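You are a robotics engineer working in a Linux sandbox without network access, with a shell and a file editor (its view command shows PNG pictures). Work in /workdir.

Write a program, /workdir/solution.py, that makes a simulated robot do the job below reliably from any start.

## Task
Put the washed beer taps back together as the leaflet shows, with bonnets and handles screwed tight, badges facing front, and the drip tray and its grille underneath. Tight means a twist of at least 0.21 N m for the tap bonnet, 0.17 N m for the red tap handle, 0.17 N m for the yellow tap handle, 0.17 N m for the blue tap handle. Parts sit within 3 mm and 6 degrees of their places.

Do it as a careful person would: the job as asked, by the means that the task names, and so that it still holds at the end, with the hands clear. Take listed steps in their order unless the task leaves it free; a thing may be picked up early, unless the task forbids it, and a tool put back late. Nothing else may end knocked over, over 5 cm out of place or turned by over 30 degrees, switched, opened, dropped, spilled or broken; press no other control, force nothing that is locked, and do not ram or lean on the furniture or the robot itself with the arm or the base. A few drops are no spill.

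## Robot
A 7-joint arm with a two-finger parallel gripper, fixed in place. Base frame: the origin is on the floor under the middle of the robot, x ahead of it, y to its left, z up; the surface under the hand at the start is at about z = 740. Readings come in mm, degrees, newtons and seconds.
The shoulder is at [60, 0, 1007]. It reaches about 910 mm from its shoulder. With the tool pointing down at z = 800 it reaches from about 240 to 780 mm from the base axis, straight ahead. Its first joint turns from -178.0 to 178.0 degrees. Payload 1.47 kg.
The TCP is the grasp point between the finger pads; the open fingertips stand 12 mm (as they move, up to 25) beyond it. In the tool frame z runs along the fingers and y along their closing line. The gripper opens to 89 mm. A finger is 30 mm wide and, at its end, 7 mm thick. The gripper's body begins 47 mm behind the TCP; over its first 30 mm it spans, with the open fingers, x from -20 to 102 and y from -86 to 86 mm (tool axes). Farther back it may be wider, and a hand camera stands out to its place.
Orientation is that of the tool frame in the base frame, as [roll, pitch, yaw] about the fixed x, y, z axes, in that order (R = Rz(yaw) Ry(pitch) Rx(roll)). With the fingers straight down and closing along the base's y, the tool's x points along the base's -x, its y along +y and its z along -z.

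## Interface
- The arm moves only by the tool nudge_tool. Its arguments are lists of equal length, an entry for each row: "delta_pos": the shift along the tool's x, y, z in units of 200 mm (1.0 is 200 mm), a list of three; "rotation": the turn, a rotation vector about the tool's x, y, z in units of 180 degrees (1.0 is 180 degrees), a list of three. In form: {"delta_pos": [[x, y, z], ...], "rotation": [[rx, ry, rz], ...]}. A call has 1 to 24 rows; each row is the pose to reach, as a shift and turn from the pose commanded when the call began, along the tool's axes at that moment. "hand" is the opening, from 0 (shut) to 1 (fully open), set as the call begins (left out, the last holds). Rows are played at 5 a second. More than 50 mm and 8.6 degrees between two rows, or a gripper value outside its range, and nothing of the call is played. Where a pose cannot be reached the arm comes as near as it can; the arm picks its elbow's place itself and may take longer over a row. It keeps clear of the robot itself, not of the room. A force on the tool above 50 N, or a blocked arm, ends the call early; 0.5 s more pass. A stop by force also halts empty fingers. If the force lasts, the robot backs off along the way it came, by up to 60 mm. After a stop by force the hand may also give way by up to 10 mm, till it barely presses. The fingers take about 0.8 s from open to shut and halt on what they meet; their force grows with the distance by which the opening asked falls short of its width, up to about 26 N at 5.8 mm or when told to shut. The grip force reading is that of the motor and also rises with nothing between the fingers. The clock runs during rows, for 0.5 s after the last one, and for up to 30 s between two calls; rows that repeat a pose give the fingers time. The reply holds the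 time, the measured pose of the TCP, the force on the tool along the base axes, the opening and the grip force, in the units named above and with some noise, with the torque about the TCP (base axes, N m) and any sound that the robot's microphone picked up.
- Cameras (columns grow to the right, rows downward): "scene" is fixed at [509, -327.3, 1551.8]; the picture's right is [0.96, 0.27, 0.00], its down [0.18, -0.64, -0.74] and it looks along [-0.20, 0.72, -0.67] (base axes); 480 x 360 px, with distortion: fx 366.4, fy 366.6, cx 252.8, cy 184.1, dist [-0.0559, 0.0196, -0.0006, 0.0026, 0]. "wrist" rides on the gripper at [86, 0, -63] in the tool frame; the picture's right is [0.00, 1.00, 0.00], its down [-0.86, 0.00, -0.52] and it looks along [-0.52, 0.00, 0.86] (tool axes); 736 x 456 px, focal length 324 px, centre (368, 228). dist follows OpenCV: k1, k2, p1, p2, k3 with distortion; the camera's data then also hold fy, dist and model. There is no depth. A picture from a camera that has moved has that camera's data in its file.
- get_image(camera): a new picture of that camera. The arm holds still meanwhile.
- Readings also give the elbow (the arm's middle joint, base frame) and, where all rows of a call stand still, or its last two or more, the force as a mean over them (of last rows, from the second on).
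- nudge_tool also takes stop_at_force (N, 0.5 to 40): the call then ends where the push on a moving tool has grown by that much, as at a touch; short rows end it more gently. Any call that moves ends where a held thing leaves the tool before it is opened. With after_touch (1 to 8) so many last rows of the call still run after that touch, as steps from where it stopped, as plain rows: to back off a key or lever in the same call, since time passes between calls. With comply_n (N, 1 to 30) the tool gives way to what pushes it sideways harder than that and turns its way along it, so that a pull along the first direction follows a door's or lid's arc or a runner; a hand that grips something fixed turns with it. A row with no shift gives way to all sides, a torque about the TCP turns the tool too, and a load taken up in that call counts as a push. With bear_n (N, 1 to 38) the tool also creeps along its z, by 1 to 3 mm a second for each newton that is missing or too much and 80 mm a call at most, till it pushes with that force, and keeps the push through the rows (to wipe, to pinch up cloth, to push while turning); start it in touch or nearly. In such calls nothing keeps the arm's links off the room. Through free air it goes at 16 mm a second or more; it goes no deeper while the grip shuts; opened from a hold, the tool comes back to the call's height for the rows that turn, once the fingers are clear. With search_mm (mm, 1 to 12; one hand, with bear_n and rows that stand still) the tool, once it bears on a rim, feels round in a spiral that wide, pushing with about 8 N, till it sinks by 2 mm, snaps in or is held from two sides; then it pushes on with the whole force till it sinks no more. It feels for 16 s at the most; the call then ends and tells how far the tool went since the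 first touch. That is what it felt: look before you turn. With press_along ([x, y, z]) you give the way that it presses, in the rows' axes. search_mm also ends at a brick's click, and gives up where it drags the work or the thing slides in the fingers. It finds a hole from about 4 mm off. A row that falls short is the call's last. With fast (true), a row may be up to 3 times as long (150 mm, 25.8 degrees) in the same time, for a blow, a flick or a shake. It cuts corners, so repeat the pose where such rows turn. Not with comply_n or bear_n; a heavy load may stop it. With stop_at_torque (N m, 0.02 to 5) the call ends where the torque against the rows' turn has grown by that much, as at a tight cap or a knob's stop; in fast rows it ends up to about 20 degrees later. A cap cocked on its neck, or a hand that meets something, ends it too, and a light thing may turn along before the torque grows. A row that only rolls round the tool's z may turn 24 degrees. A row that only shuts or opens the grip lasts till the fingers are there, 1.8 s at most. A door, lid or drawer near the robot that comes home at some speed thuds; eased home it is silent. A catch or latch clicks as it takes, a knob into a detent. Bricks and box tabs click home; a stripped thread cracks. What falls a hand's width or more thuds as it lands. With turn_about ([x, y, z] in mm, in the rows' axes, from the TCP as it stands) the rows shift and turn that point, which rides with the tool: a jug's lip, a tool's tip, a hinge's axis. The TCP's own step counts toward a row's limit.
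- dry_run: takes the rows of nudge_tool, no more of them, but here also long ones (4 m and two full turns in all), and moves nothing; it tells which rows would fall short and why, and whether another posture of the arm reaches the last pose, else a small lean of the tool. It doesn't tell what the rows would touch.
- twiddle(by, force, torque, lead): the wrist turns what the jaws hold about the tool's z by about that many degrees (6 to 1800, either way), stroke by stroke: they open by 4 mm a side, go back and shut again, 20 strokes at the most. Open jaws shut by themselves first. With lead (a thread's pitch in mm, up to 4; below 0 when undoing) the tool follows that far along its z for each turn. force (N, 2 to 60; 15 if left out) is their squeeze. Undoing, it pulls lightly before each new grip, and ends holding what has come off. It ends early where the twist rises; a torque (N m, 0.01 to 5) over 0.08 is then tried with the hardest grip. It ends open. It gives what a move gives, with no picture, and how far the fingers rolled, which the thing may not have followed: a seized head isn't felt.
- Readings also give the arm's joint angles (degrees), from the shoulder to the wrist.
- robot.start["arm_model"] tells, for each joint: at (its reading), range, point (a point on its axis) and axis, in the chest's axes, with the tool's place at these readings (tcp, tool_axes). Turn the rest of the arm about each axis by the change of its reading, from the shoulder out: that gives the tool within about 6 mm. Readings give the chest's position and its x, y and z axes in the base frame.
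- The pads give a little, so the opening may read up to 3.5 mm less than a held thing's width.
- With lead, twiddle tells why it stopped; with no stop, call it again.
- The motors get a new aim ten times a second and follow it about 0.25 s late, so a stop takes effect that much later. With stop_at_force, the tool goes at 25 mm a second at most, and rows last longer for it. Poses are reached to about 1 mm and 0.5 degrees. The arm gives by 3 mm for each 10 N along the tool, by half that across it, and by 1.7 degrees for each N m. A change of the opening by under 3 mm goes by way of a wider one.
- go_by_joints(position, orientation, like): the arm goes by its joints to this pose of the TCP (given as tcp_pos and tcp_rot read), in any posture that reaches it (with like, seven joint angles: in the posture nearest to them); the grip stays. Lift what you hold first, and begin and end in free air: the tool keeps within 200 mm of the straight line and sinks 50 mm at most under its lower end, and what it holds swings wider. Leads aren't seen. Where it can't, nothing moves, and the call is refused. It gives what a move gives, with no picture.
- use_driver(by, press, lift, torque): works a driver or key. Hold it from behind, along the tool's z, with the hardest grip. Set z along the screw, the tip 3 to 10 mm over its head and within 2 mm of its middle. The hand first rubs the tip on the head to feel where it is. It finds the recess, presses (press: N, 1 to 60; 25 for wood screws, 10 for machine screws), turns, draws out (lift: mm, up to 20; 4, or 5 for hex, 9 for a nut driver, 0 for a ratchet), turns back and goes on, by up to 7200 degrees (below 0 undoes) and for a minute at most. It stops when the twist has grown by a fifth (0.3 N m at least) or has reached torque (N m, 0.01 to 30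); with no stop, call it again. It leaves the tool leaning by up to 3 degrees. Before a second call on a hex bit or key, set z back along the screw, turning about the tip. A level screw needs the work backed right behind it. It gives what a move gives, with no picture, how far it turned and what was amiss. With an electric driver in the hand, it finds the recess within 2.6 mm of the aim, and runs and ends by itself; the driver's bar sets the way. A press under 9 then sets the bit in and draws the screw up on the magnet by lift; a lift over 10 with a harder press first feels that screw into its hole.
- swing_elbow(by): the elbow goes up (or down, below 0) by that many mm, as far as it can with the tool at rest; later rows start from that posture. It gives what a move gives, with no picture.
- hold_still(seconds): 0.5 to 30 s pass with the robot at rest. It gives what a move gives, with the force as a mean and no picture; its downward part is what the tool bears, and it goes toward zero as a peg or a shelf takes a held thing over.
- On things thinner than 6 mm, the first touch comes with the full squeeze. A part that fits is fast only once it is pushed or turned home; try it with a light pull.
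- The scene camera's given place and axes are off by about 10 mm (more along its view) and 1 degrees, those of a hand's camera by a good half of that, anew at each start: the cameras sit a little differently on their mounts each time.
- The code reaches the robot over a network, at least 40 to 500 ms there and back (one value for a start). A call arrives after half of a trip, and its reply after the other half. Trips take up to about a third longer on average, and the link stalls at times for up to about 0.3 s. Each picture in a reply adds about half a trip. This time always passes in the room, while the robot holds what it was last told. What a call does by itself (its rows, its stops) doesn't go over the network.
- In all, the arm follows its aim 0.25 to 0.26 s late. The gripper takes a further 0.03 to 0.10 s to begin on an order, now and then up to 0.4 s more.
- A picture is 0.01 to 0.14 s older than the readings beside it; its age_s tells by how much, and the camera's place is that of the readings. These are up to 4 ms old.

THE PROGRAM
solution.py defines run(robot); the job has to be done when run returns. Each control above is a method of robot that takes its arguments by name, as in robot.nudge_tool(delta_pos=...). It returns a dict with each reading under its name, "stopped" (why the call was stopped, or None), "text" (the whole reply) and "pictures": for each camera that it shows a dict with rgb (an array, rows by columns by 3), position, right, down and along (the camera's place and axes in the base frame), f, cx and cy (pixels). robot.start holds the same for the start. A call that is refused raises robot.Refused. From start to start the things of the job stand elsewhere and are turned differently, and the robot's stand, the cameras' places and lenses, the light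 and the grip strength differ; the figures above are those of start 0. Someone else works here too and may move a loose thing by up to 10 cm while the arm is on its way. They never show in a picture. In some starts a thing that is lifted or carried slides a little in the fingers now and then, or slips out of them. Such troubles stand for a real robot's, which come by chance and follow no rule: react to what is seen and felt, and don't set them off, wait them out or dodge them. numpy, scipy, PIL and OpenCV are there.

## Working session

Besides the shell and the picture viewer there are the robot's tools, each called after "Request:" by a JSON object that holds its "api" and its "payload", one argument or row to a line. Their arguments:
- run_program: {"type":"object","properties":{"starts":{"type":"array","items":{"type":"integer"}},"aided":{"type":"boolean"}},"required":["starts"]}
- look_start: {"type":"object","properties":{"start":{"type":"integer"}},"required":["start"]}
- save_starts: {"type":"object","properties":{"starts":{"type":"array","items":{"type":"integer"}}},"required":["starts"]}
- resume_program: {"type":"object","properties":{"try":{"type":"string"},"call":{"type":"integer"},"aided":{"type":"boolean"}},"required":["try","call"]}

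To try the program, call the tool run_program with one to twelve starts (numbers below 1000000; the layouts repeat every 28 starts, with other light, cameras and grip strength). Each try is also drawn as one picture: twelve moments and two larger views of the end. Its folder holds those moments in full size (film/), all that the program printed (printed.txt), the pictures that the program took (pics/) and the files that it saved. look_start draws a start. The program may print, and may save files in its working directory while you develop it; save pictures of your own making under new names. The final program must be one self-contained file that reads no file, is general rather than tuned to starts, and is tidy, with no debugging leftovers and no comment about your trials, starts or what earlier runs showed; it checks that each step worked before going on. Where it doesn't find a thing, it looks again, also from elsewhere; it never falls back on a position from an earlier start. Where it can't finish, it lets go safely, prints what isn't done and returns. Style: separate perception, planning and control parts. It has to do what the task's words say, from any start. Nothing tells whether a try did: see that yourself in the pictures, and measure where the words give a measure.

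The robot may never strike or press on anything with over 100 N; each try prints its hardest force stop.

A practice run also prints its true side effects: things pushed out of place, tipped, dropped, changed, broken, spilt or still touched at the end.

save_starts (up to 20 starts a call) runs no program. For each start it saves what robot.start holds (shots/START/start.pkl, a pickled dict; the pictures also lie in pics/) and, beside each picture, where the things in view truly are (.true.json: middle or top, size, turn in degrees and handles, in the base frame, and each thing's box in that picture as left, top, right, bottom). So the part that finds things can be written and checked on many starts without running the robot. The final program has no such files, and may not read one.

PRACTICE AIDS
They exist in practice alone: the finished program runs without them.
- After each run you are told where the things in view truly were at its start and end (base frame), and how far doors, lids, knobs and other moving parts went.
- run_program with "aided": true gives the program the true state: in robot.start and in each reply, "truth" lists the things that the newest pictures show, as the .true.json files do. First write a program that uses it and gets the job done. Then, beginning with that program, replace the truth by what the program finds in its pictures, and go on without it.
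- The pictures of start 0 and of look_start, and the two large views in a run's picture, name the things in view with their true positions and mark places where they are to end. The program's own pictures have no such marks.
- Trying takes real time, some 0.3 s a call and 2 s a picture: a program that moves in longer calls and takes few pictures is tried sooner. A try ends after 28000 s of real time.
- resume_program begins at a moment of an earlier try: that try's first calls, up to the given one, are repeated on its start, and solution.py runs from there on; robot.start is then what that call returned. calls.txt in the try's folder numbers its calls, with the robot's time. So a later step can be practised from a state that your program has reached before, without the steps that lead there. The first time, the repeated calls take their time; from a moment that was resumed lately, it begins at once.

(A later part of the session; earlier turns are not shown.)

```bash
cd /workdir && cat src/10_head.py src/15_solids.py src/20_views.py src/30_outline.py
```

```text
"""Put the washed beer taps back together in the order of their leaflet.

Lengths are in mm, angles in degrees and forces in N. The tower's frame has its origin on the
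column's axis, x towards the back, y to the left as seen from the front, and the base's z.
"""
from copy import copy
from dataclasses import dataclass, replace
from functools import lru_cache
from heapq import heappop, heappush
from itertools import permutations, product, takewhile

import cv2
import numpy as np
from scipy.optimize import least_squares
from scipy.sparse.csgraph import dijkstra
from scipy.spatial.transform import Rotation

# ======================================================================================
# Shapes of the things (heights are counted from the bench top)
# ======================================================================================

NOMINAL_BENCH_Z = 740.0

PLATE_X, PLATE_Y, PLATE_TOP = (-159.0, 44.0), 130.0, 4.0
RAIL_X, RAIL_Y, RAIL_TOP = (-62.0, -54.0), (110.0, 120.0), 15.0
STUD_X, STUD_RADIUS, STUD_TOP, NECK_TOP = -72.0, 4.75, 258.0, 210.0
SOCKET_HALF, SOCKET_FOOT, SOCKET_TOP = (11.0, 16.0), 212.0, 228.0
BAR_RADIUS, BAR_HALF, BAR_HEIGHT, COLUMN_RADIUS = 27.0, 112.0, 185.0, 27.0
SPOUT_X, SPOUT_HEIGHT = -108.0, 149.0
TAP_Y = {"red": 76.0, "yellow": 0.0, "blue": -76.0}

RINGS = ("washer", "seal", "collar")
RADIUS = {"washer": 9.5, "seal": 9.5, "collar": 9.5, "bonnet": 15.0, "handle": 12.4, "badge": 29.0}
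HEIGHT = {"washer": 10.0, "seal": 8.0, "collar": 12.0, "bonnet": 30.0, "handle": 84.0, "badge": 78.0,
          "tray": 24.0, "grille": 22.0}
SEAT = {"washer": 210.0, "seal": 220.0, "collar": 231.0, "bonnet": 201.0, "handle": 243.0, "badge": 214.0,
        "tray": 5.0, "grille": 19.0}
BOARD_TOP, RACK_SEAT = 14.0, 6.0
BONNET_BORE = 12.0
BADGE_CENTRE, BADGE_HALF, BADGE_STEM = 49.0, 6.0, (((4.5, 10.0), (0.0, 12.0)), ((5.5, 14.0), (12.0, 23.0)))
TRAY_HALF, TRAY_WALL, TRAY_X = (45.0, 108.0), 3.0, -106.5
GRILLE_HALF, GRILLE_TOP, FIN_Y, FIN_HALF = (40.5, 103.5), 5.0, 88.5, (22.0, 2.5)
LEAFLET_HALF, LEAFLET_LENGTH, LEAFLET_LEAN, LEAFLET_FOOT = 210.0, 300.0, 30.0, 6.0


# ======================================================================================
# Geometry
# ======================================================================================

UP = np.array([0.0, 0.0, 1.0])
TOOL_DOWN = np.diag([-1.0, 1.0, -1.0])


def unit(v):
    return v / np.linalg.norm(v, axis=-1, keepdims=True)


def wrap(angle, period=360.0):
    return (angle + period / 2) % period - period / 2


def bearing(v):
    return float(np.degrees(np.arctan2(v[1], v[0])))


def heading(angle):
    return np.array([np.cos(np.radians(angle)), np.sin(np.radians(angle)), 0.0])


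def turn_z(angle):
    cosine, sine = np.cos(np.radians(angle)), np.sin(np.radians(angle))
    return np.array([[cosine, -sine, 0.0], [sine, cosine, 0.0], [0.0, 0.0, 1.0]])


def turn_by(vector):
    return Rotation.from_rotvec(vector, degrees=True).as_matrix()


def turn_vector(matrix):
    return Rotation.from_matrix(matrix).as_rotvec(degrees=True)


@dataclass
class Frame:
    """A rigid placement: origin and axes (as columns) in an outer frame."""
    origin: np.ndarray
    axes: np.ndarray

    @classmethod
    def flat(cls, x, y, z, yaw=0.0):
        return cls(np.array([x, y, z], float), turn_z(yaw))

    @property
    def yaw(self):
        return bearing(self.axes[:, 0])

    def outer(self, points):
        return np.asarray(points, float) @ self.axes.T + self.origin

    def inner(self, points):
        return (np.asarray(points, float) - self.origin) @ self.axes

    def inverse(self):
        return Frame(-self.origin @ self.axes, self.axes.T)

    def __matmul__(self, other):
        return Frame(self.outer(other.origin), self.axes @ other.axes)


@dataclass
class Pose:
    """A tool pose. yaw is the way the hand camera looks and counts whole turns; a pitch above
    zero swings the fingertips that way, a roll above zero swings them to the left. With
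    bent_up, the wrist is bent upwards from the forearm."""
    point: np.ndarray
    yaw: float
    pitch: float = 0.0
    roll: float = 0.0
    bent_up: bool = False

    @property
    def axes(self):
        angles = [self.yaw, -self.pitch, self.roll]
        return Rotation.from_euler("ZYX", angles, degrees=True).as_matrix() @ TOOL_DOWN

    @property
    def frame(self):
        return Frame(np.asarray(self.point, float), self.axes)

    @classmethod
    def of(cls, frame, near_yaw, bent_up=False):
        yaw, pitch, roll = Rotation.from_matrix(frame.axes @ TOOL_DOWN).as_euler("ZYX", degrees=True)
        return cls(frame.origin.copy(), near_yaw + wrap(yaw - near_yaw), -pitch, roll, bent_up)

    def shifted(self, shift):
        return replace(self, point=self.point + np.asarray(shift, float))

    def raised(self, by):
        return self.shifted(by * UP)

    def at_height(self, z):
        return self.raised(z - self.point[2])

    def towards(self, other, share):
        def mix(a, b):
            return a + share * (b - a)
        return Pose(mix(self.point, other.point), mix(self.yaw, other.yaw),
                    mix(self.pitch, other.pitch), mix(self.roll, other.roll), other.bent_up)

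    def turned_about(self, point, angle):
        """The pose after a turn about the upright through a point."""
        return replace(self, point=point + turn_z(angle) @ (self.point - point), yaw=self.yaw + angle)


@dataclass
class Solid:
    """A box about its frame's origin, whose edges along z may be rounded up to a cylinder."""
    frame: Frame
    half: np.ndarray
    rounding: float = 0.0

    @classmethod
    def block(cls, x, y, z):
        bounds = np.array([x, y, z], float)
        return cls(Frame(bounds.mean(axis=1), np.eye(3)), np.ptp(bounds, axis=1) / 2)

    @classmethod
    def rod(cls, start, end, radius):
        way = np.subtract(end, start, dtype=float)
        axes = Rotation.align_vectors([way], [UP])[0].as_matrix()
        return cls(Frame(start + way / 2, axes), np.array([radius, radius, np.linalg.norm(way) / 2]), radius)

    def within(self, frame):
        return replace(self, frame=frame @ self.frame)

    def balls(self, largest):
        """Rows of (x, y, z, radius) that fill the solid."""
        radius = min(largest, self.half.min())
        inset = self.half - radius
        lines = [np.linspace(-side, side, 1 + int(np.ceil(2 * side / max(1.4 * radius, 8.0)))) for side in inset]
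        centres = np.stack(np.meshgrid(*lines), axis=-1).reshape(-1, 3)
        if self.rounding:
            reach = np.maximum(np.linalg.norm(centres[:, :2], axis=1, keepdims=True), 1e-9)
            centres[:, :2] *= np.minimum(1.0, inset[0] / reach)
        return np.column_stack([self.frame.outer(centres), np.full(len(centres), radius)])


class Space:
    """Solids, packed for quick distances."""

    def __init__(self, solids):
        self.axes = np.float32([solid.frame.axes for solid in solids])
        self.origins = np.float32([solid.frame.origin for solid in solids])
        self.halves = np.float32([solid.half for solid in solids])
        self.roundings = np.float32([solid.rounding for solid in solids])

    def distance(self, points, limit):
        """From each point to the nearest solid (below zero inside it), up to a limit."""
        flat = np.float32(points).reshape(-1, 3)
        spans = np.einsum("sij,sj->si", np.abs(self.axes), self.halves) + limit
        near = np.all((self.origins + spans > flat.min(axis=0)) & (self.origins - spans < flat.max(axis=0)), axis=1)
        rounding = self.roundings[near, None]
        beyond = np.abs(self.axes[near].transpose(0, 2, 1) @ (flat.T - self.origins[near, :, None]))
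        x, y, z = (beyond - self.halves[near, :, None]).transpose(1, 0, 2)

        def corner(a, b):
            return np.sqrt(np.maximum(a, 0) ** 2 + np.maximum(b, 0) ** 2) + np.minimum(np.maximum(a, b), 0)

        distances = corner(corner(x + rounding, y + rounding) - rounding, z)
        return distances.min(axis=0, initial=limit).reshape(np.shape(points)[:-1])


# ======================================================================================
# Perception: pictures and the hand camera's calibration
# ======================================================================================

CAMERA_IN_TOOL = np.array([86.0, 0.0, -63.0])


def fingertip_depth(opening):
    """How far the fingertips stand beyond the TCP; the fingers swing on 55 mm links."""
    return float(np.sqrt(55.0 ** 2 - (opening / 2 - 9.0) ** 2) - 30.0)


class Mount:
    """How the hand camera really sits, as a correction of the place that its pictures state."""

    def __init__(self):
        self.error = np.zeros(6)
        self.offsets = []

    def note(self, stated, tool):
        self.offsets.append(stated.origin - tool.outer(CAMERA_IN_TOOL))

    def correct(self, stated, error=None):
        error = self.error if error is None else error
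        origin = stated.outer(error[:3]) - np.median(self.offsets, axis=0)
        return Frame(origin, stated.axes @ turn_by(error[3:]))


class View:
    """A picture of the hand camera, with the tool's pose and opening at that time."""

    def __init__(self, picture, tool, opening, mount):
        self.rgb = np.ascontiguousarray(picture["rgb"], dtype=np.uint8)
        self.smooth = cv2.GaussianBlur(self.rgb.astype(np.float32), (0, 0), 0.6)
        axes = np.array([picture["right"], picture["down"], picture["along"]], float).T
        self.stated = Frame(np.array(picture["position"], float), Rotation.from_matrix(axes).as_matrix())
        self.focal = float(picture["f"])
        self.centre = np.array([picture["cx"], picture["cy"]], float) - 0.5
        self.tool, self.opening, self.mount = tool, opening, mount
        mount.note(self.stated, tool)
        self.refresh()

    def refresh(self):
        self.camera = self.mount.correct(self.stated)
        self.eye = self.camera.origin
        self.clear = self._clear_of_fingers()

    def project(self, points):
        local = self.camera.inner(points)
        return self.centre + self.focal * local[..., :2] / np.maximum(local[..., 2:], 1e-3)

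    def rays(self, pixels, camera=None):
        flat = (np.asarray(pixels, float) - self.centre) / self.focal
        local = np.concatenate([flat, np.ones_like(flat[..., :1])], axis=-1)
        return local @ (camera or self.camera).axes.T

    def on_level(self, pixels, z):
        rays = self.rays(pixels)
        return self.eye + rays * (z - self.eye[2]) / np.minimum(rays[..., 2:], -1e-3)

    def sample(self, image, pixels):
        pixels = np.asarray(pixels, np.float32)
        grid = np.clip(pixels if pixels.ndim == 3 else pixels.reshape(1, -1, 2), -9, 9999)
        values = cv2.remap(image, grid, None, cv2.INTER_LINEAR)
        return values.reshape(pixels.shape[:-1] + image.shape[2:])

    def shows(self, points):
        """Which points lie in the picture and not behind a finger."""
        return self.sample(self.clear, self.project(points)) == 255

    def _clear_of_fingers(self):
        mask = np.full(self.rgb.shape[:2], 255, np.uint8)
        tip, gap = fingertip_depth(self.opening), self.opening / 2
        blocks = [((-1.5, 10.0), (tip + 2, tip - 20)), ((-1.5, 17.0), (tip - 14, tip - 50)),
                  ((-12.0, 43.0), (tip - 44, -60.0))]
        for side in (-1, 1):
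            for across, depth in blocks:
                corners = [(x, side * (gap + y), z) for x in (-18, 18) for y in across for z in depth]
                pixels = self.project(self.tool.outer(corners))
                cv2.fillConvexPoly(mask, cv2.convexHull(np.round(pixels).astype(np.int32)), 0)
        return mask


def calibrate(mount, views):
    """Find the camera's mounting error from features matched between views.

    Returns the number of matches that agree with the result.
    """
    sift = cv2.SIFT_create(nfeatures=2500, contrastThreshold=0.012, enable_precise_upscale=True)
    features = []
    for view in views:
        keys, codes = sift.detectAndCompute(cv2.cvtColor(view.rgb, cv2.COLOR_RGB2GRAY), view.clear)
        features.append((np.array([key.pt for key in keys]), codes))

    def misfit(error, pairs):
        cameras = [mount.correct(view.stated, error) for view in views]
        distances = []
        for i, j, pixels_i, pixels_j in pairs:
            ray_i, ray_j = views[i].rays(pixels_i, cameras[i]), views[j].rays(pixels_j, cameras[j])
            base = cameras[j].origin - cameras[i].origin
            line_i, line_j = np.cross(base, ray_j), np.cross(ray_i, base)
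            norm = np.hypot(np.linalg.norm(line_i @ cameras[i].axes[:, :2], axis=1),
                            np.linalg.norm(line_j @ cameras[j].axes[:, :2], axis=1))
            distances.append(views[i].focal * np.sum(ray_i * line_i, axis=1) / np.maximum(norm, 1e-9))
        return np.concatenate(distances)

    pairs = []
    for i, (pixels_i, codes_i) in enumerate(features):
        for j, (pixels_j, codes_j) in enumerate(features[:i]):
            if min(len(pixels_i), len(pixels_j)) < 10 or np.linalg.norm(views[i].eye - views[j].eye) < 30:
                continue
            found = [a for a, b in cv2.BFMatcher().knnMatch(codes_i, codes_j, k=2)
                     if a.distance < 0.78 * b.distance]
            a, b = pixels_i[[m.queryIdx for m in found]], pixels_j[[m.trainIdx for m in found]]
            near = np.abs(misfit(mount.error, [(i, j, a, b)])) < 18 if found else []
            if np.sum(near) >= 8:
                pairs.append((i, j, a[near], b[near]))
    if not pairs:
        return 0
    for scale in (5.0, 1.5, 0.4):
        mount.error = least_squares(misfit, mount.error, args=(pairs,), loss="cauchy", f_scale=scale).x
    for view in views:
        view.refresh()
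    return int(np.sum(np.abs(misfit(mount.error, pairs)) < 0.8))


class Plan:
    """A level grid of points, for looking at a picture as if from straight above."""

    def __init__(self, frame, x_range, y_range, step):
        self.frame, self.step = frame, step
        self.corner = np.array([x_range[0], y_range[0]], float)
        x, y = np.meshgrid(np.arange(*x_range, step), np.arange(*y_range, step))
        self.local = np.stack([x, y, np.zeros_like(x)], axis=-1)

    def points(self, height):
        return self.frame.outer(self.local + height * UP)

    def draw(self, view, image, height):
        """The image on the grid at this height, and which cells it covers."""
        pixels = view.project(self.points(height))
        return view.sample(image, pixels), view.sample(view.clear, pixels) == 255

    def point(self, column, row, height=0.0):
        return self.frame.outer([*(self.corner + self.step * np.array([column, row])), height])

    def cell(self, point):
        return np.round((self.frame.inner(point)[:2] - self.corner) / self.step).astype(int)


def wood_colour(view, plan, share):
    """The colour of the warmest share of what a view shows of a plan, or None if that is little."""
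    rgb, seen = plan.draw(view, view.rgb, 0.0)
    colours = rgb[seen].astype(float)
    if len(colours) < 60:
        return None
    warmth = np.minimum(colours[:, 0], 2 * colours[:, 1] - colours[:, 0] / 2) - colours[:, 2]
    return np.median(colours[warmth >= np.quantile(warmth, 1 - share)], axis=0)


def against_wood(rgb, wood):
    """Lightness, redness and blueness on a log scale, all zero for the bench's wood."""
    logs = np.log((rgb.astype(np.float32) + 8) / (wood.astype(np.float32) + 8))
    red, green, blue = np.moveaxis(logs, -1, 0)
    return np.stack([logs.mean(axis=-1), red - green, blue - green], axis=-1)


def oddness(tones):
    """Above 1 for what is neither the bench's wood nor a shadow on it."""
    return np.linalg.norm(tones / np.float32([0.6, 0.12, 0.18]), axis=-1)


def ramp(value, low, high):
    return np.clip((value - low) / (high - low), 0.0, 1.0).astype(np.float32)


# ======================================================================================
# Perception: fitting known outlines to pictures
# ======================================================================================
# An outline is an array of rows (point, tangent) in a thing's own frame. A shape is a function
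# that gives the outline that is seen from an eye, whose place is given in that frame too.


def line(start, end, spacing=3.0):
    start, end = np.array(start, float), np.array(end, float)
    count = max(2, int(np.linalg.norm(end - start) / spacing))
    shares = (np.arange(count)[:, None] + 0.5) / count
    return np.hstack([start + shares * (end - start), np.tile(unit(end - start), (count, 1))])


def arc(centre, radius, middle=0.0, half=180.0, spacing=1.5, plane=(0, 1)):
    count = max(3, int(2 * np.radians(half) * radius / spacing))
    angles = np.radians(middle + half * (2 * (np.arange(count) + 0.5) / count - 1))[:, None]
    u, v = np.eye(3)[list(plane)]
    return np.hstack([np.array(centre, float) + radius * (np.cos(angles) * u + np.sin(angles) * v),
                      np.cos(angles) * v - np.sin(angles) * u])


def flanks(eye, foot, top, radii, spacing=1.5):
    """The two sides of an upright cylinder or cone."""
    foot, top = np.array(foot, float), np.array(top, float)
    away = eye - foot
    spread = np.degrees(np.arccos(min(1.0, radii[0] / max(np.hypot(*away[:2]), 1e-6))))
    ways = [heading(bearing(away) + side * spread) for side in (-1, 1)]
    return np.vstack([line(foot + radii[0] * way, top + radii[1] * way, spacing) for way in ways])


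def rounded_rim(eye, centre, radius, rounding, far=True):
    """The far or near half of a level, rounded edge, as it stands against the background."""
    rim = arc(centre, radius - rounding, bearing(eye - centre) + 180 * far, 85.0, spacing=1.0)
    normals = unit(np.cross(eye - rim[:, :3], rim[:, 3:]))
    outward = np.sign(np.sum(normals * (rim[:, :3] - centre), axis=1, keepdims=True))
    return np.hstack([rim[:, :3] + rounding * outward * normals, rim[:, 3:]])


def box_outline(eye, low, high, spacing=2.0, foot=False):
    """The silhouette of a box, with or without the edges on which it stands."""
    bounds = np.array([low, high], float)
    facing = np.array([eye < bounds[0], eye > bounds[1]])
    edges = []
    for along, a, b in ((0, 1, 2), (1, 0, 2), (2, 0, 1)):
        for i, j in ((0, 0), (0, 1), (1, 0), (1, 1)):
            if facing[i, a] != facing[j, b] and (foot or b != 2 or j == 1):
                ends = bounds.copy()
                ends[:, a], ends[:, b] = bounds[i, a], bounds[j, b]
                edges.append(line(ends[0], ends[1], spacing))
    return np.vstack(edges)


def rectangle(half_x, half_y, z, corner=0.0, spacing=3.0):
    return np.vstack([line((s * half_x, corner - half_y, z), (s * half_x, half_y - corner, z), spacing)
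                      for s in (-1, 1)]
                     + [line((corner - half_x, s * half_y, z), (half_x - corner, s * half_y, z), spacing)
                        for s in (-1, 1)])


def nearest_edges(view, points, tangents, reach):
    """For each outline point: the clearest edge across it, the way across, and its contrast."""
    pixels = view.project(points)
    along = unit(view.project(points + 0.5 * tangents) - pixels + 1e-9)
    across = along[:, ::-1] * [-1, 1]
    steps = np.arange(-reach - 1.0, reach + 1.01, 0.5)
    grid = pixels[:, None] + steps[:, None] * across[:, None]
    profile = sum(view.sample(view.smooth, grid + shift * along[:, None]) for shift in (-1, 0, 1)) / 3
    slope = np.linalg.norm(profile[:, 2:] - profile[:, :-2], axis=-1)
    before, here, after = slope[:, :-2], slope[:, 1:-1], slope[:, 2:]
    steps = steps[2:-2]
    rating = np.where((here >= before) & (here > after), np.sqrt(here), 0) * np.exp(-(steps / reach) ** 2)
    best = np.arange(len(pixels)), rating.argmax(axis=1)
    bend = np.minimum(before[best] - 2 * here[best] + after[best], -1e-6)
    offset = steps[best[1]] + np.clip(0.25 * (before[best] - after[best]) / bend, -0.5, 0.5)
    return pixels + offset[:, None] * across, across, np.where(rating[best] > 0, here[best], 0.0)


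def fit_shape(views, frame, shape, free, reaches=(6, 4, 2.5, 2), pivot=None):
    """Move a frame till its shape lies on the pictures' edges.

    free names the ways it may move: along the x, y and z of the pivot (or of the frame itself),
    and turns a, b, c about these axes. Returns the frame and the share of the outline in view
    that is backed by an edge.
    """
    chosen = ["xyzabc".index(way) for way in free]
    lever, support = frame.inverse() @ (pivot or frame), 0.0

    def moved(values):
        step = np.zeros(6)
        step[chosen] = values
        return frame @ lever @ Frame(step[:3], turn_by(step[3:])) @ lever.inverse()

    def misfit(values):
        trial = moved(values)
        gaps = [weight * np.sum((view.project(trial.outer(points)) - edges) * across, axis=1)
                for view, points, edges, across, weight in matches]
        return np.concatenate(gaps + [0.05 * values])

    for reach in reaches:
        matches = []
        for view in views:
            outline = shape(frame.inner(view.eye))
            outline = outline[view.shows(frame.outer(outline[:, :3]))] if len(outline) else outline
            if len(outline) >= 8:
                edges, across, contrast = nearest_edges(
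                    view, frame.outer(outline[:, :3]), outline[:, 3:] @ frame.axes.T, reach)
                matches.append((view, outline[:, :3], edges, across, ramp(contrast, 3.0, 12.0)))
        if not matches:
            return frame, 0.0
        result = least_squares(misfit, np.zeros(len(chosen)), loss="cauchy", f_scale=reach / 5)
        frame = moved(result.x)
        weights = np.concatenate([match[-1] for match in matches])
        support = float(np.mean((weights > 0.3) & (np.abs(result.fun[:len(weights)]) < 0.8 * weights)))
    return frame, support


def edge_field(view, plan, height):
    """A picture's edges on a plan, as doubled angles: which side is the lighter doesn't count."""
    image, seen = plan.draw(view, np.log(view.rgb.astype(np.float32) + 8), height)
    image = cv2.GaussianBlur(image, (0, 0), 0.8 / plan.step)
    dx, dy = (cv2.Sobel(image, -1, *order, scale=0.125 / plan.step) for order in ((1, 0), (0, 1)))
    power = np.sum(dx * dx + dy * dy, axis=-1)
    weight = seen * ramp(np.sqrt(power), 0.02, 0.08) / (power + 1e-9)
    return np.sum(dx * dx - dy * dy, axis=-1) * weight, np.sum(2 * dx * dy, axis=-1) * weight


def edge_votes(field, plan, outline, yaw=0.0):
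    """How well a level outline, turned by yaw, lies on a field's edges at each cell (up to 1)."""
    points, tangents = (outline.reshape(-1, 2, 3) @ turn_z(yaw).T).transpose(1, 0, 2)
    size = int(np.abs(points).max() / plan.step) + 3
    cells = points[:, :2] / plan.step + size
    doubled = 2 * np.arctan2(tangents[:, 1], tangents[:, 0])
    spread = np.maximum(1 - np.abs(cells[:, :, None] - np.arange(2 * size + 1)), 0)
    kernels = [(spread[:, 1].T * part(doubled)) @ spread[:, 0] / -len(cells) for part in (np.cos, np.sin)]
    return sum(cv2.filter2D(layer, -1, kernel, borderType=cv2.BORDER_CONSTANT)
               for layer, kernel in zip(field, kernels))


def best_views(scores, count):
    """The mean of each cell's best scores, so that views in which it is hidden don't count."""
    return np.sort(scores, axis=0)[-count:].mean(axis=0)


def peaks(plan, score, least, gap, height=0.0):
    """The points and scores of a map's peaks, the best first."""
    score, found = score.astype(np.float32), []
    while score.max() >= least:
        _, top, _, cell = cv2.minMaxLoc(score)
        found.append((plan.point(*cell, height), top))
        cv2.circle(score, cell, int(gap / plan.step), -1.0, -1)
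    return found


def match_patches(plan, layers, seen, patches, yaws):
    """The best level placement of a template made of rectangles, and how well it fits.

    A patch is (layer, weight, rectangles); the score sums the weighted means of the layers over
    the rectangles (x0, x1, y0, y1). Cells that are not seen count as undecided.
    """
    span = max(np.hypot(x, y) for _, _, boxes in patches for box in boxes for x in box[:2] for y in box[2:])
    size = int(span / plan.step) + 2
    grid = np.stack(np.meshgrid(*[np.arange(-size, size + 1) * plan.step] * 2), axis=-1)
    layers = [np.where(seen, layer - 0.5, 0).astype(np.float32) for layer in layers]
    best = (-np.inf, None)
    for yaw in yaws:
        x, y = np.moveaxis(grid @ turn_z(yaw)[:2, :2], -1, 0)
        kernels = np.zeros((len(layers),) + x.shape, np.float32)
        for layer, weight, boxes in patches:
            cover = sum(ramp(np.minimum(np.minimum(x - x0, x1 - x), np.minimum(y - y0, y1 - y)),
                             -plan.step / 2, plan.step / 2) for x0, x1, y0, y1 in boxes)
            kernels[layer] += weight * cover / cover.sum()
        score = sum(cv2.filter2D(layer, -1, kernel, borderType=cv2.BORDER_CONSTANT)
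                    for layer, kernel in zip(layers, kernels))
        _, top, _, (column, row) = cv2.minMaxLoc(score)
        if top > best[0]:
            best = (top, Frame(plan.point(column, row), plan.frame.axes @ turn_z(yaw)))
    return best[1], best[0] / (0.5 * sum(abs(weight) for _, weight, _ in patches))
```

```bash
cd /workdir && cat src/40_tower.py src/45_things.py src/47_fallen.py src/48_room.py
```

```text
# ======================================================================================
# Perception: the tower
# ======================================================================================


def greyness(tones):
    """1 for metal, black and white things, 0 for wood."""
    return ramp(tones[..., 2] - tones[..., 1], 0.12, 0.32)


def darkness(tones):
    return ramp(-tones[..., 0], 0.7, 1.15)


def dark_lines(tones, width):
    """1 for streaks that are darker than both their sides and under so many cells wide."""
    lightness = np.ascontiguousarray(tones[..., 0])
    return ramp(cv2.morphologyEx(lightness, cv2.MORPH_BLACKHAT, np.ones((width, width), np.uint8)), 0.1, 0.45)


def tower_shape(eye):
    (front, back), side = PLATE_X, PLATE_Y
    edges = [box_outline(eye, (front, -side, 0), (back, side, PLATE_TOP), spacing=6.0)]
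    for y in TAP_Y.values():
        edges.append(box_outline(eye, (-SOCKET_HALF[0], y - SOCKET_HALF[1], SOCKET_FOOT + 2),
                                 (SOCKET_HALF[0], y + SOCKET_HALF[1], SOCKET_TOP), spacing=1.5))
        edges.append(flanks(eye, (STUD_X, y, NECK_TOP + 5), (STUD_X, y, STUD_TOP - 2), [STUD_RADIUS] * 2))
    return np.vstack(edges)


def tower_solids(tower, but_stud=None):
    solids = [Solid.block(PLATE_X, (-PLATE_Y, PLATE_Y), (0, PLATE_TOP + 0.5)),
              Solid.block(RAIL_X, (-RAIL_Y[1], RAIL_Y[1]), (0, RAIL_TOP)),
              Solid.rod((0, 0, 0), (0, 0, 14), 40.0), Solid.rod((0, 0, 0), (0, 0, BAR_HEIGHT), COLUMN_RADIUS),
              Solid.rod((0, -BAR_HALF, BAR_HEIGHT), (0, BAR_HALF, BAR_HEIGHT), BAR_RADIUS)]
    for side in (-1, 1):
        solids.append(Solid.block((PLATE_X[0], RAIL_X[1]), (side * RAIL_Y[0], side * (RAIL_Y[1] + 4)), (0, RAIL_TOP)))
    for tap, y in TAP_Y.items():
        half_x, half_y = SOCKET_HALF
        solids += [Solid.block((-half_x, half_x), (y - half_y, y + half_y), (BAR_HEIGHT, SOCKET_TOP)),
                   Solid.rod((0, y, BAR_HEIGHT), (-40, y, BAR_HEIGHT), 17.0),
                   Solid.rod((0, y, BAR_HEIGHT), (STUD_X - 16, y, BAR_HEIGHT), 13.0),
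                   Solid.rod((STUD_X - 8, y, BAR_HEIGHT), (SPOUT_X, y, SPOUT_HEIGHT + 16), 9.0),
                   Solid.rod((SPOUT_X, y, SPOUT_HEIGHT), (SPOUT_X, y, SPOUT_HEIGHT + 22), 8.0)]
        if tap != but_stud:
            solids += [Solid.rod((STUD_X, y, BAR_HEIGHT), (STUD_X, y, NECK_TOP), 10.0),
                       Solid.rod((STUD_X, y, NECK_TOP), (STUD_X, y, STUD_TOP), STUD_RADIUS)]
    return [solid.within(tower) for solid in solids]


def find_tower(view, near=None):
    """A first placement of the tower, from its grey plate and black tray rails, and its score."""
    if near is None:
        plan, yaws = Plan(Frame.flat(0, 0, NOMINAL_BENCH_Z), (-100, 950), (-900, 900), 5.0), range(-90, 91, 5)
    else:
        plan, yaws = Plan(near, (-330, 90), (-260, 260), 2.0), np.arange(-5, 5.1, 1.0)
    wood = wood_colour(view, plan, 0.1)
    if wood is None:
        return near, 0.0
    tones, seen = plan.draw(view, against_wood(cv2.GaussianBlur(view.rgb, (0, 0), 1.0), wood), 9.0)
    (front, back), side, (inner, outer) = PLATE_X, PLATE_Y, RAIL_Y
    patches = [(0, 1.0, [(front + 6, back - 12, 6 - side, side - 6)]),
               (0, -0.5, [(front, back, side + 8, side + 22)]),
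               (0, -0.5, [(front, back, -side - 22, -side - 8)]),
               (0, -0.3, [(front - 16, front - 6, -side, side)]),
               (1, 0.7, [(RAIL_X[0] - 3, RAIL_X[1] + 3, -outer, outer)]),
               (1, 0.7, [(front + 10, RAIL_X[0], inner, outer), (front + 10, RAIL_X[0], -outer, -inner)]),
               (1, -0.7, [(front + 8, RAIL_X[0] - 14, 14 - inner, inner - 14)])]
    return match_patches(plan, [greyness(tones), dark_lines(tones, int(35 / plan.step))], seen, patches, yaws)


def refine_tower(views, rough):
    """The tower's exact frame and the support of its outline, from calibrated views."""
    best = (rough, 0.0)
    for view in views:
        start, score = find_tower(view, rough)
        if score > 0.6:
            start, _ = fit_shape(views, start, tower_shape, "xyc", reaches=(8, 6, 4))
            best = max(best, fit_shape(views, start, tower_shape, "xyzc", reaches=(4, 3, 2, 2)), key=lambda fit: fit[1])
        if best[1] > 0.6:
            break
    return best


# ======================================================================================
# Perception: the loose things
# ======================================================================================


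@dataclass(eq=False)
class Thing:
    """A part. Its frame stands at the middle of its foot; a badge's face looks along -x."""
    kind: str
    frame: Frame
    colour: str = ""
    fitted_at: str = ""

    @property
    def name(self):
        return f"{self.colour} {self.kind}".strip()

    @property
    def middle(self):
        return self.frame.outer(HEIGHT[self.kind] / 2 * UP)

    @property
    def axis(self):
        return self.frame.axes[:, 2]

    @property
    def lying(self):
        return abs(self.axis[2]) < 0.7

    def shape(self, eye):
        if self.kind in RINGS:
            return sleeve_shape(eye, RADIUS[self.kind], HEIGHT[self.kind])
        if self.kind == "badge":
            return badge_shape(eye, with_stem=self.frame.origin[2] > 0 and self.lying)
        return {"bonnet": bonnet_shape, "handle": handle_shape, "tray": tray_shape, "grille": grille_shape}[self.kind](eye)

    @property
    def body(self):
        """Its solids, in its own frame."""
        height = HEIGHT[self.kind]
        if self.kind == "badge":
            return [Solid.rod((-BADGE_HALF, 0, BADGE_CENTRE), (BADGE_HALF, 0, BADGE_CENTRE), RADIUS["badge"]),
                    Solid.block((-5, 5), (-14, 14), (0, 22))]
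        if self.kind == "tray":
            x, y = TRAY_HALF
            return ([Solid.block((-x, x), (-y, y), (0, 2))]
                    + [Solid.block((s * x, s * (x - TRAY_WALL)), (-y, y), (0, height)) for s in (-1, 1)]
                    + [Solid.block((-x, x), (s * y, s * (y - TRAY_WALL)), (0, height)) for s in (-1, 1)])
        if self.kind == "grille":
            (x, y), (long, thick) = GRILLE_HALF, FIN_HALF
            return ([Solid.block((-x, x), (-y, y), (0, GRILLE_TOP))]
                    + [Solid.block((-long, long), (y - thick, y + thick), (0, height)) for y in (-FIN_Y, FIN_Y)])
        return [Solid.rod((0, 0, 0), (0, 0, height), RADIUS[self.kind])]

    @property
    def solids(self):
        return [solid.within(self.frame) for solid in self.body]


def end_rim(eye, height, outward, radius, rounding):
    """The half of an end's rim that belongs to the silhouette; outward is 1 for a top, -1 for a foot."""
    return rounded_rim(eye, height * UP, radius, rounding, far=outward * (eye[2] - height) > 0)


def sleeve_shape(eye, radius, height):
    low, high = 0.8, height - 0.8
    return np.vstack([end_rim(eye, low, -1, radius, 0.8), end_rim(eye, high, 1, radius, 0.8),
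                      flanks(eye, low * UP, high * UP, (radius, radius), spacing=1.0)])


def bonnet_shape(eye):
    """From below, its wide bore shows too."""
    outline = sleeve_shape(eye, RADIUS["bonnet"], HEIGHT["bonnet"])
    if eye[2] < -0.2 * np.linalg.norm(eye):
        outline = np.vstack([outline, arc((0, 0, 0), BONNET_BORE, spacing=1.0)])
    return outline


def handle_shape(eye):
    radius, height = RADIUS["handle"], HEIGHT["handle"]
    return np.vstack([end_rim(eye, height - 5, 1, radius, 5.0), end_rim(eye, 0.8, -1, 8.6, 0.8),
                      flanks(eye, 18 * UP, (height - 8) * UP, (8.3, radius), spacing=2.0),
                      flanks(eye, 2 * UP, 17 * UP, (8.3, 8.3), spacing=2.0)])


def badge_shape(eye, with_stem):
    """The disc is a short sleeve that lies on its side; from the front, its face shows too."""
    disc = Frame(np.array([BADGE_HALF, 0.0, BADGE_CENTRE]), turn_by([0, -90, 0]))
    outline = sleeve_shape(disc.inner(eye), RADIUS["badge"], 2 * BADGE_HALF)[::2]
    if eye[0] < -0.2 * np.linalg.norm(eye):
        outline = np.vstack([outline, arc(2 * BADGE_HALF * UP, RADIUS["badge"] - 1.5, spacing=2.0)])
    outline = np.hstack([disc.outer(outline[:, :3]), outline[:, 3:] @ disc.axes.T])
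    outline = outline[(np.abs(outline[:, 1]) > 15) | (outline[:, 2] > BADGE_CENTRE)]
    if with_stem:
        for (x, y), (low, high) in BADGE_STEM:
            box = box_outline(eye, (-x, -y, low), (x, y, high), spacing=1.0, foot=not low)
            outline = np.vstack([outline, box[box[:, 2] < high - 0.1]])
    return outline


def tray_shape(eye):
    return rectangle(*TRAY_HALF, HEIGHT["tray"] - 1.0, corner=8.0)


def grille_shape(eye):
    x, y = GRILLE_HALF
    return box_outline(eye, (-x, -y, 0.0), (x, y, GRILLE_TOP), spacing=3.0, foot=True)


def paints(tones):
    """How much each pixel shows of each of the taps' colours."""
    redness, blueness = tones[..., 1], tones[..., 2]
    return {"red": ramp(redness, 0.3, 0.5) * ramp(blueness, -0.25, -0.1),
            "yellow": ramp(-blueness, 0.45, 0.7) * ramp(-redness, -0.35, -0.25),
            "blue": ramp(blueness, 0.35, 0.5) * ramp(blueness - redness, 0.55, 0.75)}


def tones_at(views, wood, points):
    """The typical tones of some points, for each view that shows most of them."""
    shown = [(view, view.shows(points)) for view in views]
    return np.array([np.median(against_wood(view.sample(view.rgb, view.project(points[seen])), wood), axis=0)
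                     for view, seen in shown if seen.mean() > 0.5]).reshape(-1, 3)


def name_ring(views, wood, top):
    """White is a washer, green a seal and brass a collar."""
    _, redness, blueness = np.median(tones_at(views, wood, arc(top, 7.5)[:, :3]), axis=0)
    return "seal" if redness < -0.3 else "washer" if blueness > 0.1 else "collar"


def round_tops(views, plan, height, radius):
    """Level circles at this height: their middles, each with the views that show it best."""
    circle = arc((0, 0, 0), radius, spacing=0.5)
    votes = np.array([edge_votes(edge_field(view, plan, height), plan, circle) for view in views])
    count = min(3, len(views))
    tops = []
    for point, _ in peaks(plan, best_views(votes, count), 0.58 if count > 1 else 0.5, 1.5 * radius, height):
        column, row = plan.cell(point)
        tops.append((point, [views[i] for i in np.argsort(votes[:, row, column])[-count:]]))
    return tops


def refined(thing, views, free, reaches=(4, 3, 2)):
    """The thing, moved onto its outline in the pictures, and that outline's support."""
    frame, support = fit_shape(views, thing.frame, thing.shape, free, reaches)
    return replace(thing, frame=frame), support


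def find_sleeves(views, wood, plan, floor=0.0):
    """The rings and bonnets that stand on a level."""
    def standing(top):
        return Frame(top + (plan.frame.origin[2] + floor - top[2]) * UP, plan.frame.axes)

    found = [refined(Thing("bonnet", standing(top)), best, "xy")
             for top, best in round_tops(views, plan, floor + HEIGHT["bonnet"], RADIUS["bonnet"] - 0.3)]
    found += [refined(Thing(name_ring(best, wood, top), standing(top)), best, "xy")
              for top, best in round_tops(views, plan, floor + HEIGHT["washer"], RADIUS["washer"] - 0.3)]
    return found


def find_handles(views, wood, plan, floor=BOARD_TOP):
    found = []
    for top, best in round_tops(views, plan, floor + HEIGHT["handle"] - 4, RADIUS["handle"] - 0.5):
        paint = paints(np.median(tones_at(best, wood, arc(top, 6.0)[:, :3]), axis=0))
        colour = max(paint, key=paint.get)
        if paint[colour] > 0.5:
            foot = Frame(top - (HEIGHT["handle"] - 4) * UP, plan.frame.axes)
            found.append(refined(Thing("handle", foot, colour), best, "xy"))
    return found


def find_badges(views, wood, plan):
    """The badges in their rack, by the colours of their faces in the views from their front."""
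    painted = [paints(against_wood(view.rgb, wood)) for view in views]
    found = []
    for colour in TAP_Y:
        votes, counts = 0.0, 0.0
        for view, paint in zip(views, painted):
            face = cv2.morphologyEx(paint[colour], cv2.MORPH_CLOSE, np.ones((9, 9), np.uint8))
            layers, seen = zip(*(plan.draw(view, face, RACK_SEAT + BADGE_CENTRE + rise) for rise in (-18, 0, 18)))
            ahead = plan.local[..., 0] - plan.frame.inner(view.eye)[0]
            weight = np.all(seen, axis=0) * ramp(ahead, 20.0, 90.0)
            votes = votes + weight * cv2.blur(np.mean(layers, axis=0), (3, int(36 / plan.step) | 1))
            counts = counts + weight
        fits = [refined(Thing("badge", Frame(point, plan.frame.axes) @ Frame.flat(0, 0, 0, yaw)
                              @ Frame.flat(BADGE_HALF, 0, 0), colour), views, "xyc", (8, 5, 3, 2))
                for point, _ in peaks(plan, votes / (counts + 0.4), 0.25, 30.0, RACK_SEAT)[:4] for yaw in (-10, 10)]
        found += [max(fits, key=lambda fit: fit[1])] if fits else []
    return found


def find_pan(kind, views, plan, floor=0.0):
    """The tray or the grille: the best rectangle of its size, and its outline's support."""
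    half, top = (TRAY_HALF, HEIGHT["tray"] - 1) if kind == "tray" else (GRILLE_HALF, GRILLE_TOP - 1)
    field = np.sum([edge_field(view, plan, floor + top) for view in views], axis=0)
    field /= np.maximum(np.sum([plan.draw(view, view.clear, floor + top)[1] for view in views], axis=0), 1)
    outline = rectangle(*half, 0.0, corner=6.0, spacing=1.0)
    maps = [(yaw, edge_votes(field, plan, outline, yaw)) for yaw in np.arange(-90, 90, 2.0)]
    fits = []
    for yaw, votes in sorted(maps, key=lambda entry: -entry[1].max())[:3]:
        point = plan.point(*cv2.minMaxLoc(votes)[3], floor)
        fits.append(refined(Thing(kind, Frame(point, plan.frame.axes @ turn_z(yaw))), views, "xyc"))
    return max(fits, key=lambda fit: fit[1])


# ======================================================================================
# Perception: things that have fallen
# ======================================================================================


def changes(before, after, wood, plan, height):
    """How much of what two rounds of pictures show at each cell is new, and not bare bench."""
    total, count = 0.0, 0.0
    for view in after:
        earlier = min(before, key=lambda other: np.linalg.norm(other.eye - view.eye))
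        (old, seen_old), (new, seen_new) = (plan.draw(one, against_wood(one.smooth, wood), height) for one in (earlier, view))
        seen = seen_old & seen_new
        if np.linalg.norm(earlier.eye - view.eye) < 8.0 and seen.sum() > 100:
            old += np.median((new - old)[seen], axis=0)
            change = np.maximum(np.maximum(new - cv2.dilate(old, None), cv2.erode(old, None) - new), 0)
            change = ramp(np.linalg.norm(change / np.float32([0.25, 0.12, 0.18]), axis=-1), 0.3, 1.0)
            total = total + seen * cv2.blur(change * ramp(oddness(new), 0.5, 1.0), (7, 7))
            count = count + seen
    return total / (count + 0.7) + np.zeros(plan.local.shape[:2])


def resting_frames(kind):
    """The ways in which a part can rest on a level, with its middle over the origin."""
    if kind in ("tray", "grille"):
        return [Frame.flat(0, 0, 0, yaw) for yaw in range(0, 180, 3)]
    half, thick = HEIGHT[kind] / 2, {"badge": BADGE_HALF, "handle": 10.5}.get(kind, RADIUS[kind])
    tips = {"badge": (90, -90), "handle": (87,)}.get(kind, (90,))
    frames = [Frame.flat(0, 0, thick, yaw) @ Frame(np.zeros(3), turn_by([0, tip, 0])) @ Frame.flat(0, 0, -half)
              for tip in tips for yaw in range(0, 180 if kind in RINGS else 360, 8 if kind == "handle" else 12)]
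    ends = {"badge": (), "bonnet": (0, 180)}.get(kind, (0,))
    return frames + [Frame(half * UP, turn_by([tip, 0, 0])) @ Frame.flat(0, 0, -half) for tip in ends]


def find_fallen(thing, views, spot):
    """The best placement of a part near a spot on the bench, however it lies, and its support."""
    reach = TRAY_HALF[1] if thing.kind in ("tray", "grille") else HEIGHT[thing.kind] / 2
    span = 16.0 + 0.6 * reach
    plan, level = Plan(Frame(spot, np.eye(3)), *[(-span - reach - 25, span + reach + 25)] * 2, 1.5), 12.0
    near = np.abs(plan.local).max(axis=-1) < span
    fields = [[cv2.GaussianBlur(layer, (0, 0), 0.7) for layer in edge_field(view, plan, level)] for view in views]
    guesses = []
    for rest, floor in product(resting_frames(thing.kind), (0.0, 5.0, 10.0, 15.0)):
        guess = replace(thing, frame=Frame(spot + floor * UP, np.eye(3)) @ rest)
        votes = []
        for view, field in zip(views, fields):
            outline = guess.shape(guess.frame.inner(view.eye))
            points, ahead = (view.on_level(view.project(guess.frame.outer(outline[:, :3] + step * outline[:, 3:])), spot[2] + level)
                             for step in (0.0, 0.5))
            votes.append(edge_votes(field, plan, np.hstack([(points - spot) * [1, 1, 0], ahead - points])))
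        _, score, _, cell = cv2.minMaxLoc(np.where(near, np.mean(votes, axis=0), -1.0))
        guesses.append((score, replace(guess, frame=Frame(plan.point(*cell) - spot, np.eye(3)) @ guess.frame)))
    fits, tried = [], []
    for _, guess in sorted(guesses, key=lambda entry: -entry[0]):
        if len(fits) < 6 and all(np.linalg.norm(turn_vector(guess.frame.axes @ other.T)) > 20 for other in tried):
            tried.append(guess.frame.axes)
            fits.append(refined(guess, views, "xyzab" + "c" * (thing.kind not in RINGS + SCREWED), (5, 4, 3, 2, 2)))
    return max(fits, key=lambda fit: fit[1])


# ======================================================================================
# Perception: what else stands on the bench
# ======================================================================================


def never_wood(views, wood, plan, heights):
    """For each height, the cells through which no view sees the bench's wood."""
    points = np.stack([plan.points(height) for height in heights]).reshape(-1, plan.local.shape[1], 3)
    blocked = np.ones(points.shape[:2], bool)
    for view in views:
        odd, pixels = oddness(against_wood(view.smooth, wood)), view.project(points)
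        blocked &= (view.sample(odd, pixels) > 0.8) | (view.sample(view.clear, pixels) < 255)
    return blocked.reshape(len(heights), -1, points.shape[1])


def leaflet_shape(eye):
    """Its frame stands at the middle of the bottom edge, and it leans back along x."""
    top = turn_by([0, LEAFLET_LEAN, 0]) @ (LEAFLET_LENGTH * UP)
    left, right = np.array([[0, LEAFLET_HALF, LEAFLET_FOOT], [0, -LEAFLET_HALF, LEAFLET_FOOT]])
    return np.vstack([line(*ends, spacing=8.0) for ends in ((left, right), (left, left + top), (right, right + top))])


def find_leaflet(views, wood, tower):
    """The board with the leaflet, which stands behind the tower, and its outline's support."""
    plan = Plan(tower, (0, 260), (-480, 280), 3.0)
    blocked = never_wood(views, wood, plan, [0.0])[0]
    half = LEAFLET_HALF
    patches = [(0, 1.0, [(0, 15, -half, half)]), (0, -1.0, [(-15, 0, -half, half)]),
               (0, -0.2, [(0, 20, half + 5, half + 30), (0, 20, -half - 30, -half - 5)])]
    rough, _ = match_patches(plan, [blocked], np.ones_like(blocked), patches, range(-14, 15))
    return max((fit_shape(views, rough @ Frame.flat(0, y, 0), leaflet_shape, "xyc", (8, 5, 3)) for y in (-12, 0, 12)),
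               key=lambda fit: fit[1])


def leaflet_solid(leaflet):
    face = leaflet @ Frame(LEAFLET_FOOT * UP, turn_by([0, LEAFLET_LEAN, 0]))
    return Solid.block((0, 120), (-LEAFLET_HALF - 4, LEAFLET_HALF + 4), (-10, LEAFLET_LENGTH + 4)).within(face)


def find_clutter(views, wood, tower, leaflet, things):
    """Blocks that enclose all else that stands on the bench, and spots that lie well on it."""
    plan, heights, tile = Plan(tower, (-400, 200), (-660, 420), 5.0), np.arange(0, 240, 10.0), 6
    ground = plan.points(0.0)
    tops = 10.0 * np.cumprod(never_wood(views, wood, plan, heights), axis=0).sum(axis=0)

    bare = cv2.morphologyEx(np.uint8(tops == 0), cv2.MORPH_OPEN, np.ones((5, 5), np.uint8))
    outline = max(cv2.findContours(bare, cv2.RETR_EXTERNAL, cv2.CHAIN_APPROX_SIMPLE)[0], key=cv2.contourArea)
    bench = cv2.fillConvexPoly(np.zeros_like(bare), cv2.convexHull(outline), 1)
    from_edge = plan.step * cv2.distanceTransform(bench, cv2.DIST_L2, 3)
    tower_and_shade = Solid.block((PLATE_X[0], 200), (-PLATE_Y, PLATE_Y), (0, 10)).within(tower)
    known = Space([tower_and_shade] + [solid for thing in things for solid in thing.solids])
    before_leaflet = leaflet.frame.inner(ground)[..., 0] < -leaflet.half[0] - 12.0
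    taken = np.uint8((tops > 0) & (known.distance(ground + 2 * UP, 20.0) > 10.0) & before_leaflet & (from_edge > 12))
    taken = cv2.morphologyEx(taken, cv2.MORPH_OPEN, np.ones((3, 3), np.uint8)) > 0
    for thing in things:
        if thing.kind in ("handle", "badge") and not thing.fitted_at:
            on_rack = np.linalg.norm((ground - thing.middle)[..., :2], axis=-1) < 110
            tops[on_rack] = np.minimum(tops[on_rack], 20.0)

    blocks = []
    tiles = np.add.outer(np.arange(len(tops)) // tile * 1000, np.arange(tops.shape[1]) // tile)
    for cells in (taken & (tiles == index) for index in np.unique(tiles[taken])):
        x, y, _ = plan.local[cells].T
        block = Solid.block((x.min() - 3, x.max() + 3), (y.min() - 3, y.max() + 3), (0, tops[cells].max()))
        blocks.append(block.within(tower))
    return blocks, ground[::3, ::3][from_edge[::3, ::3] > 60]
```

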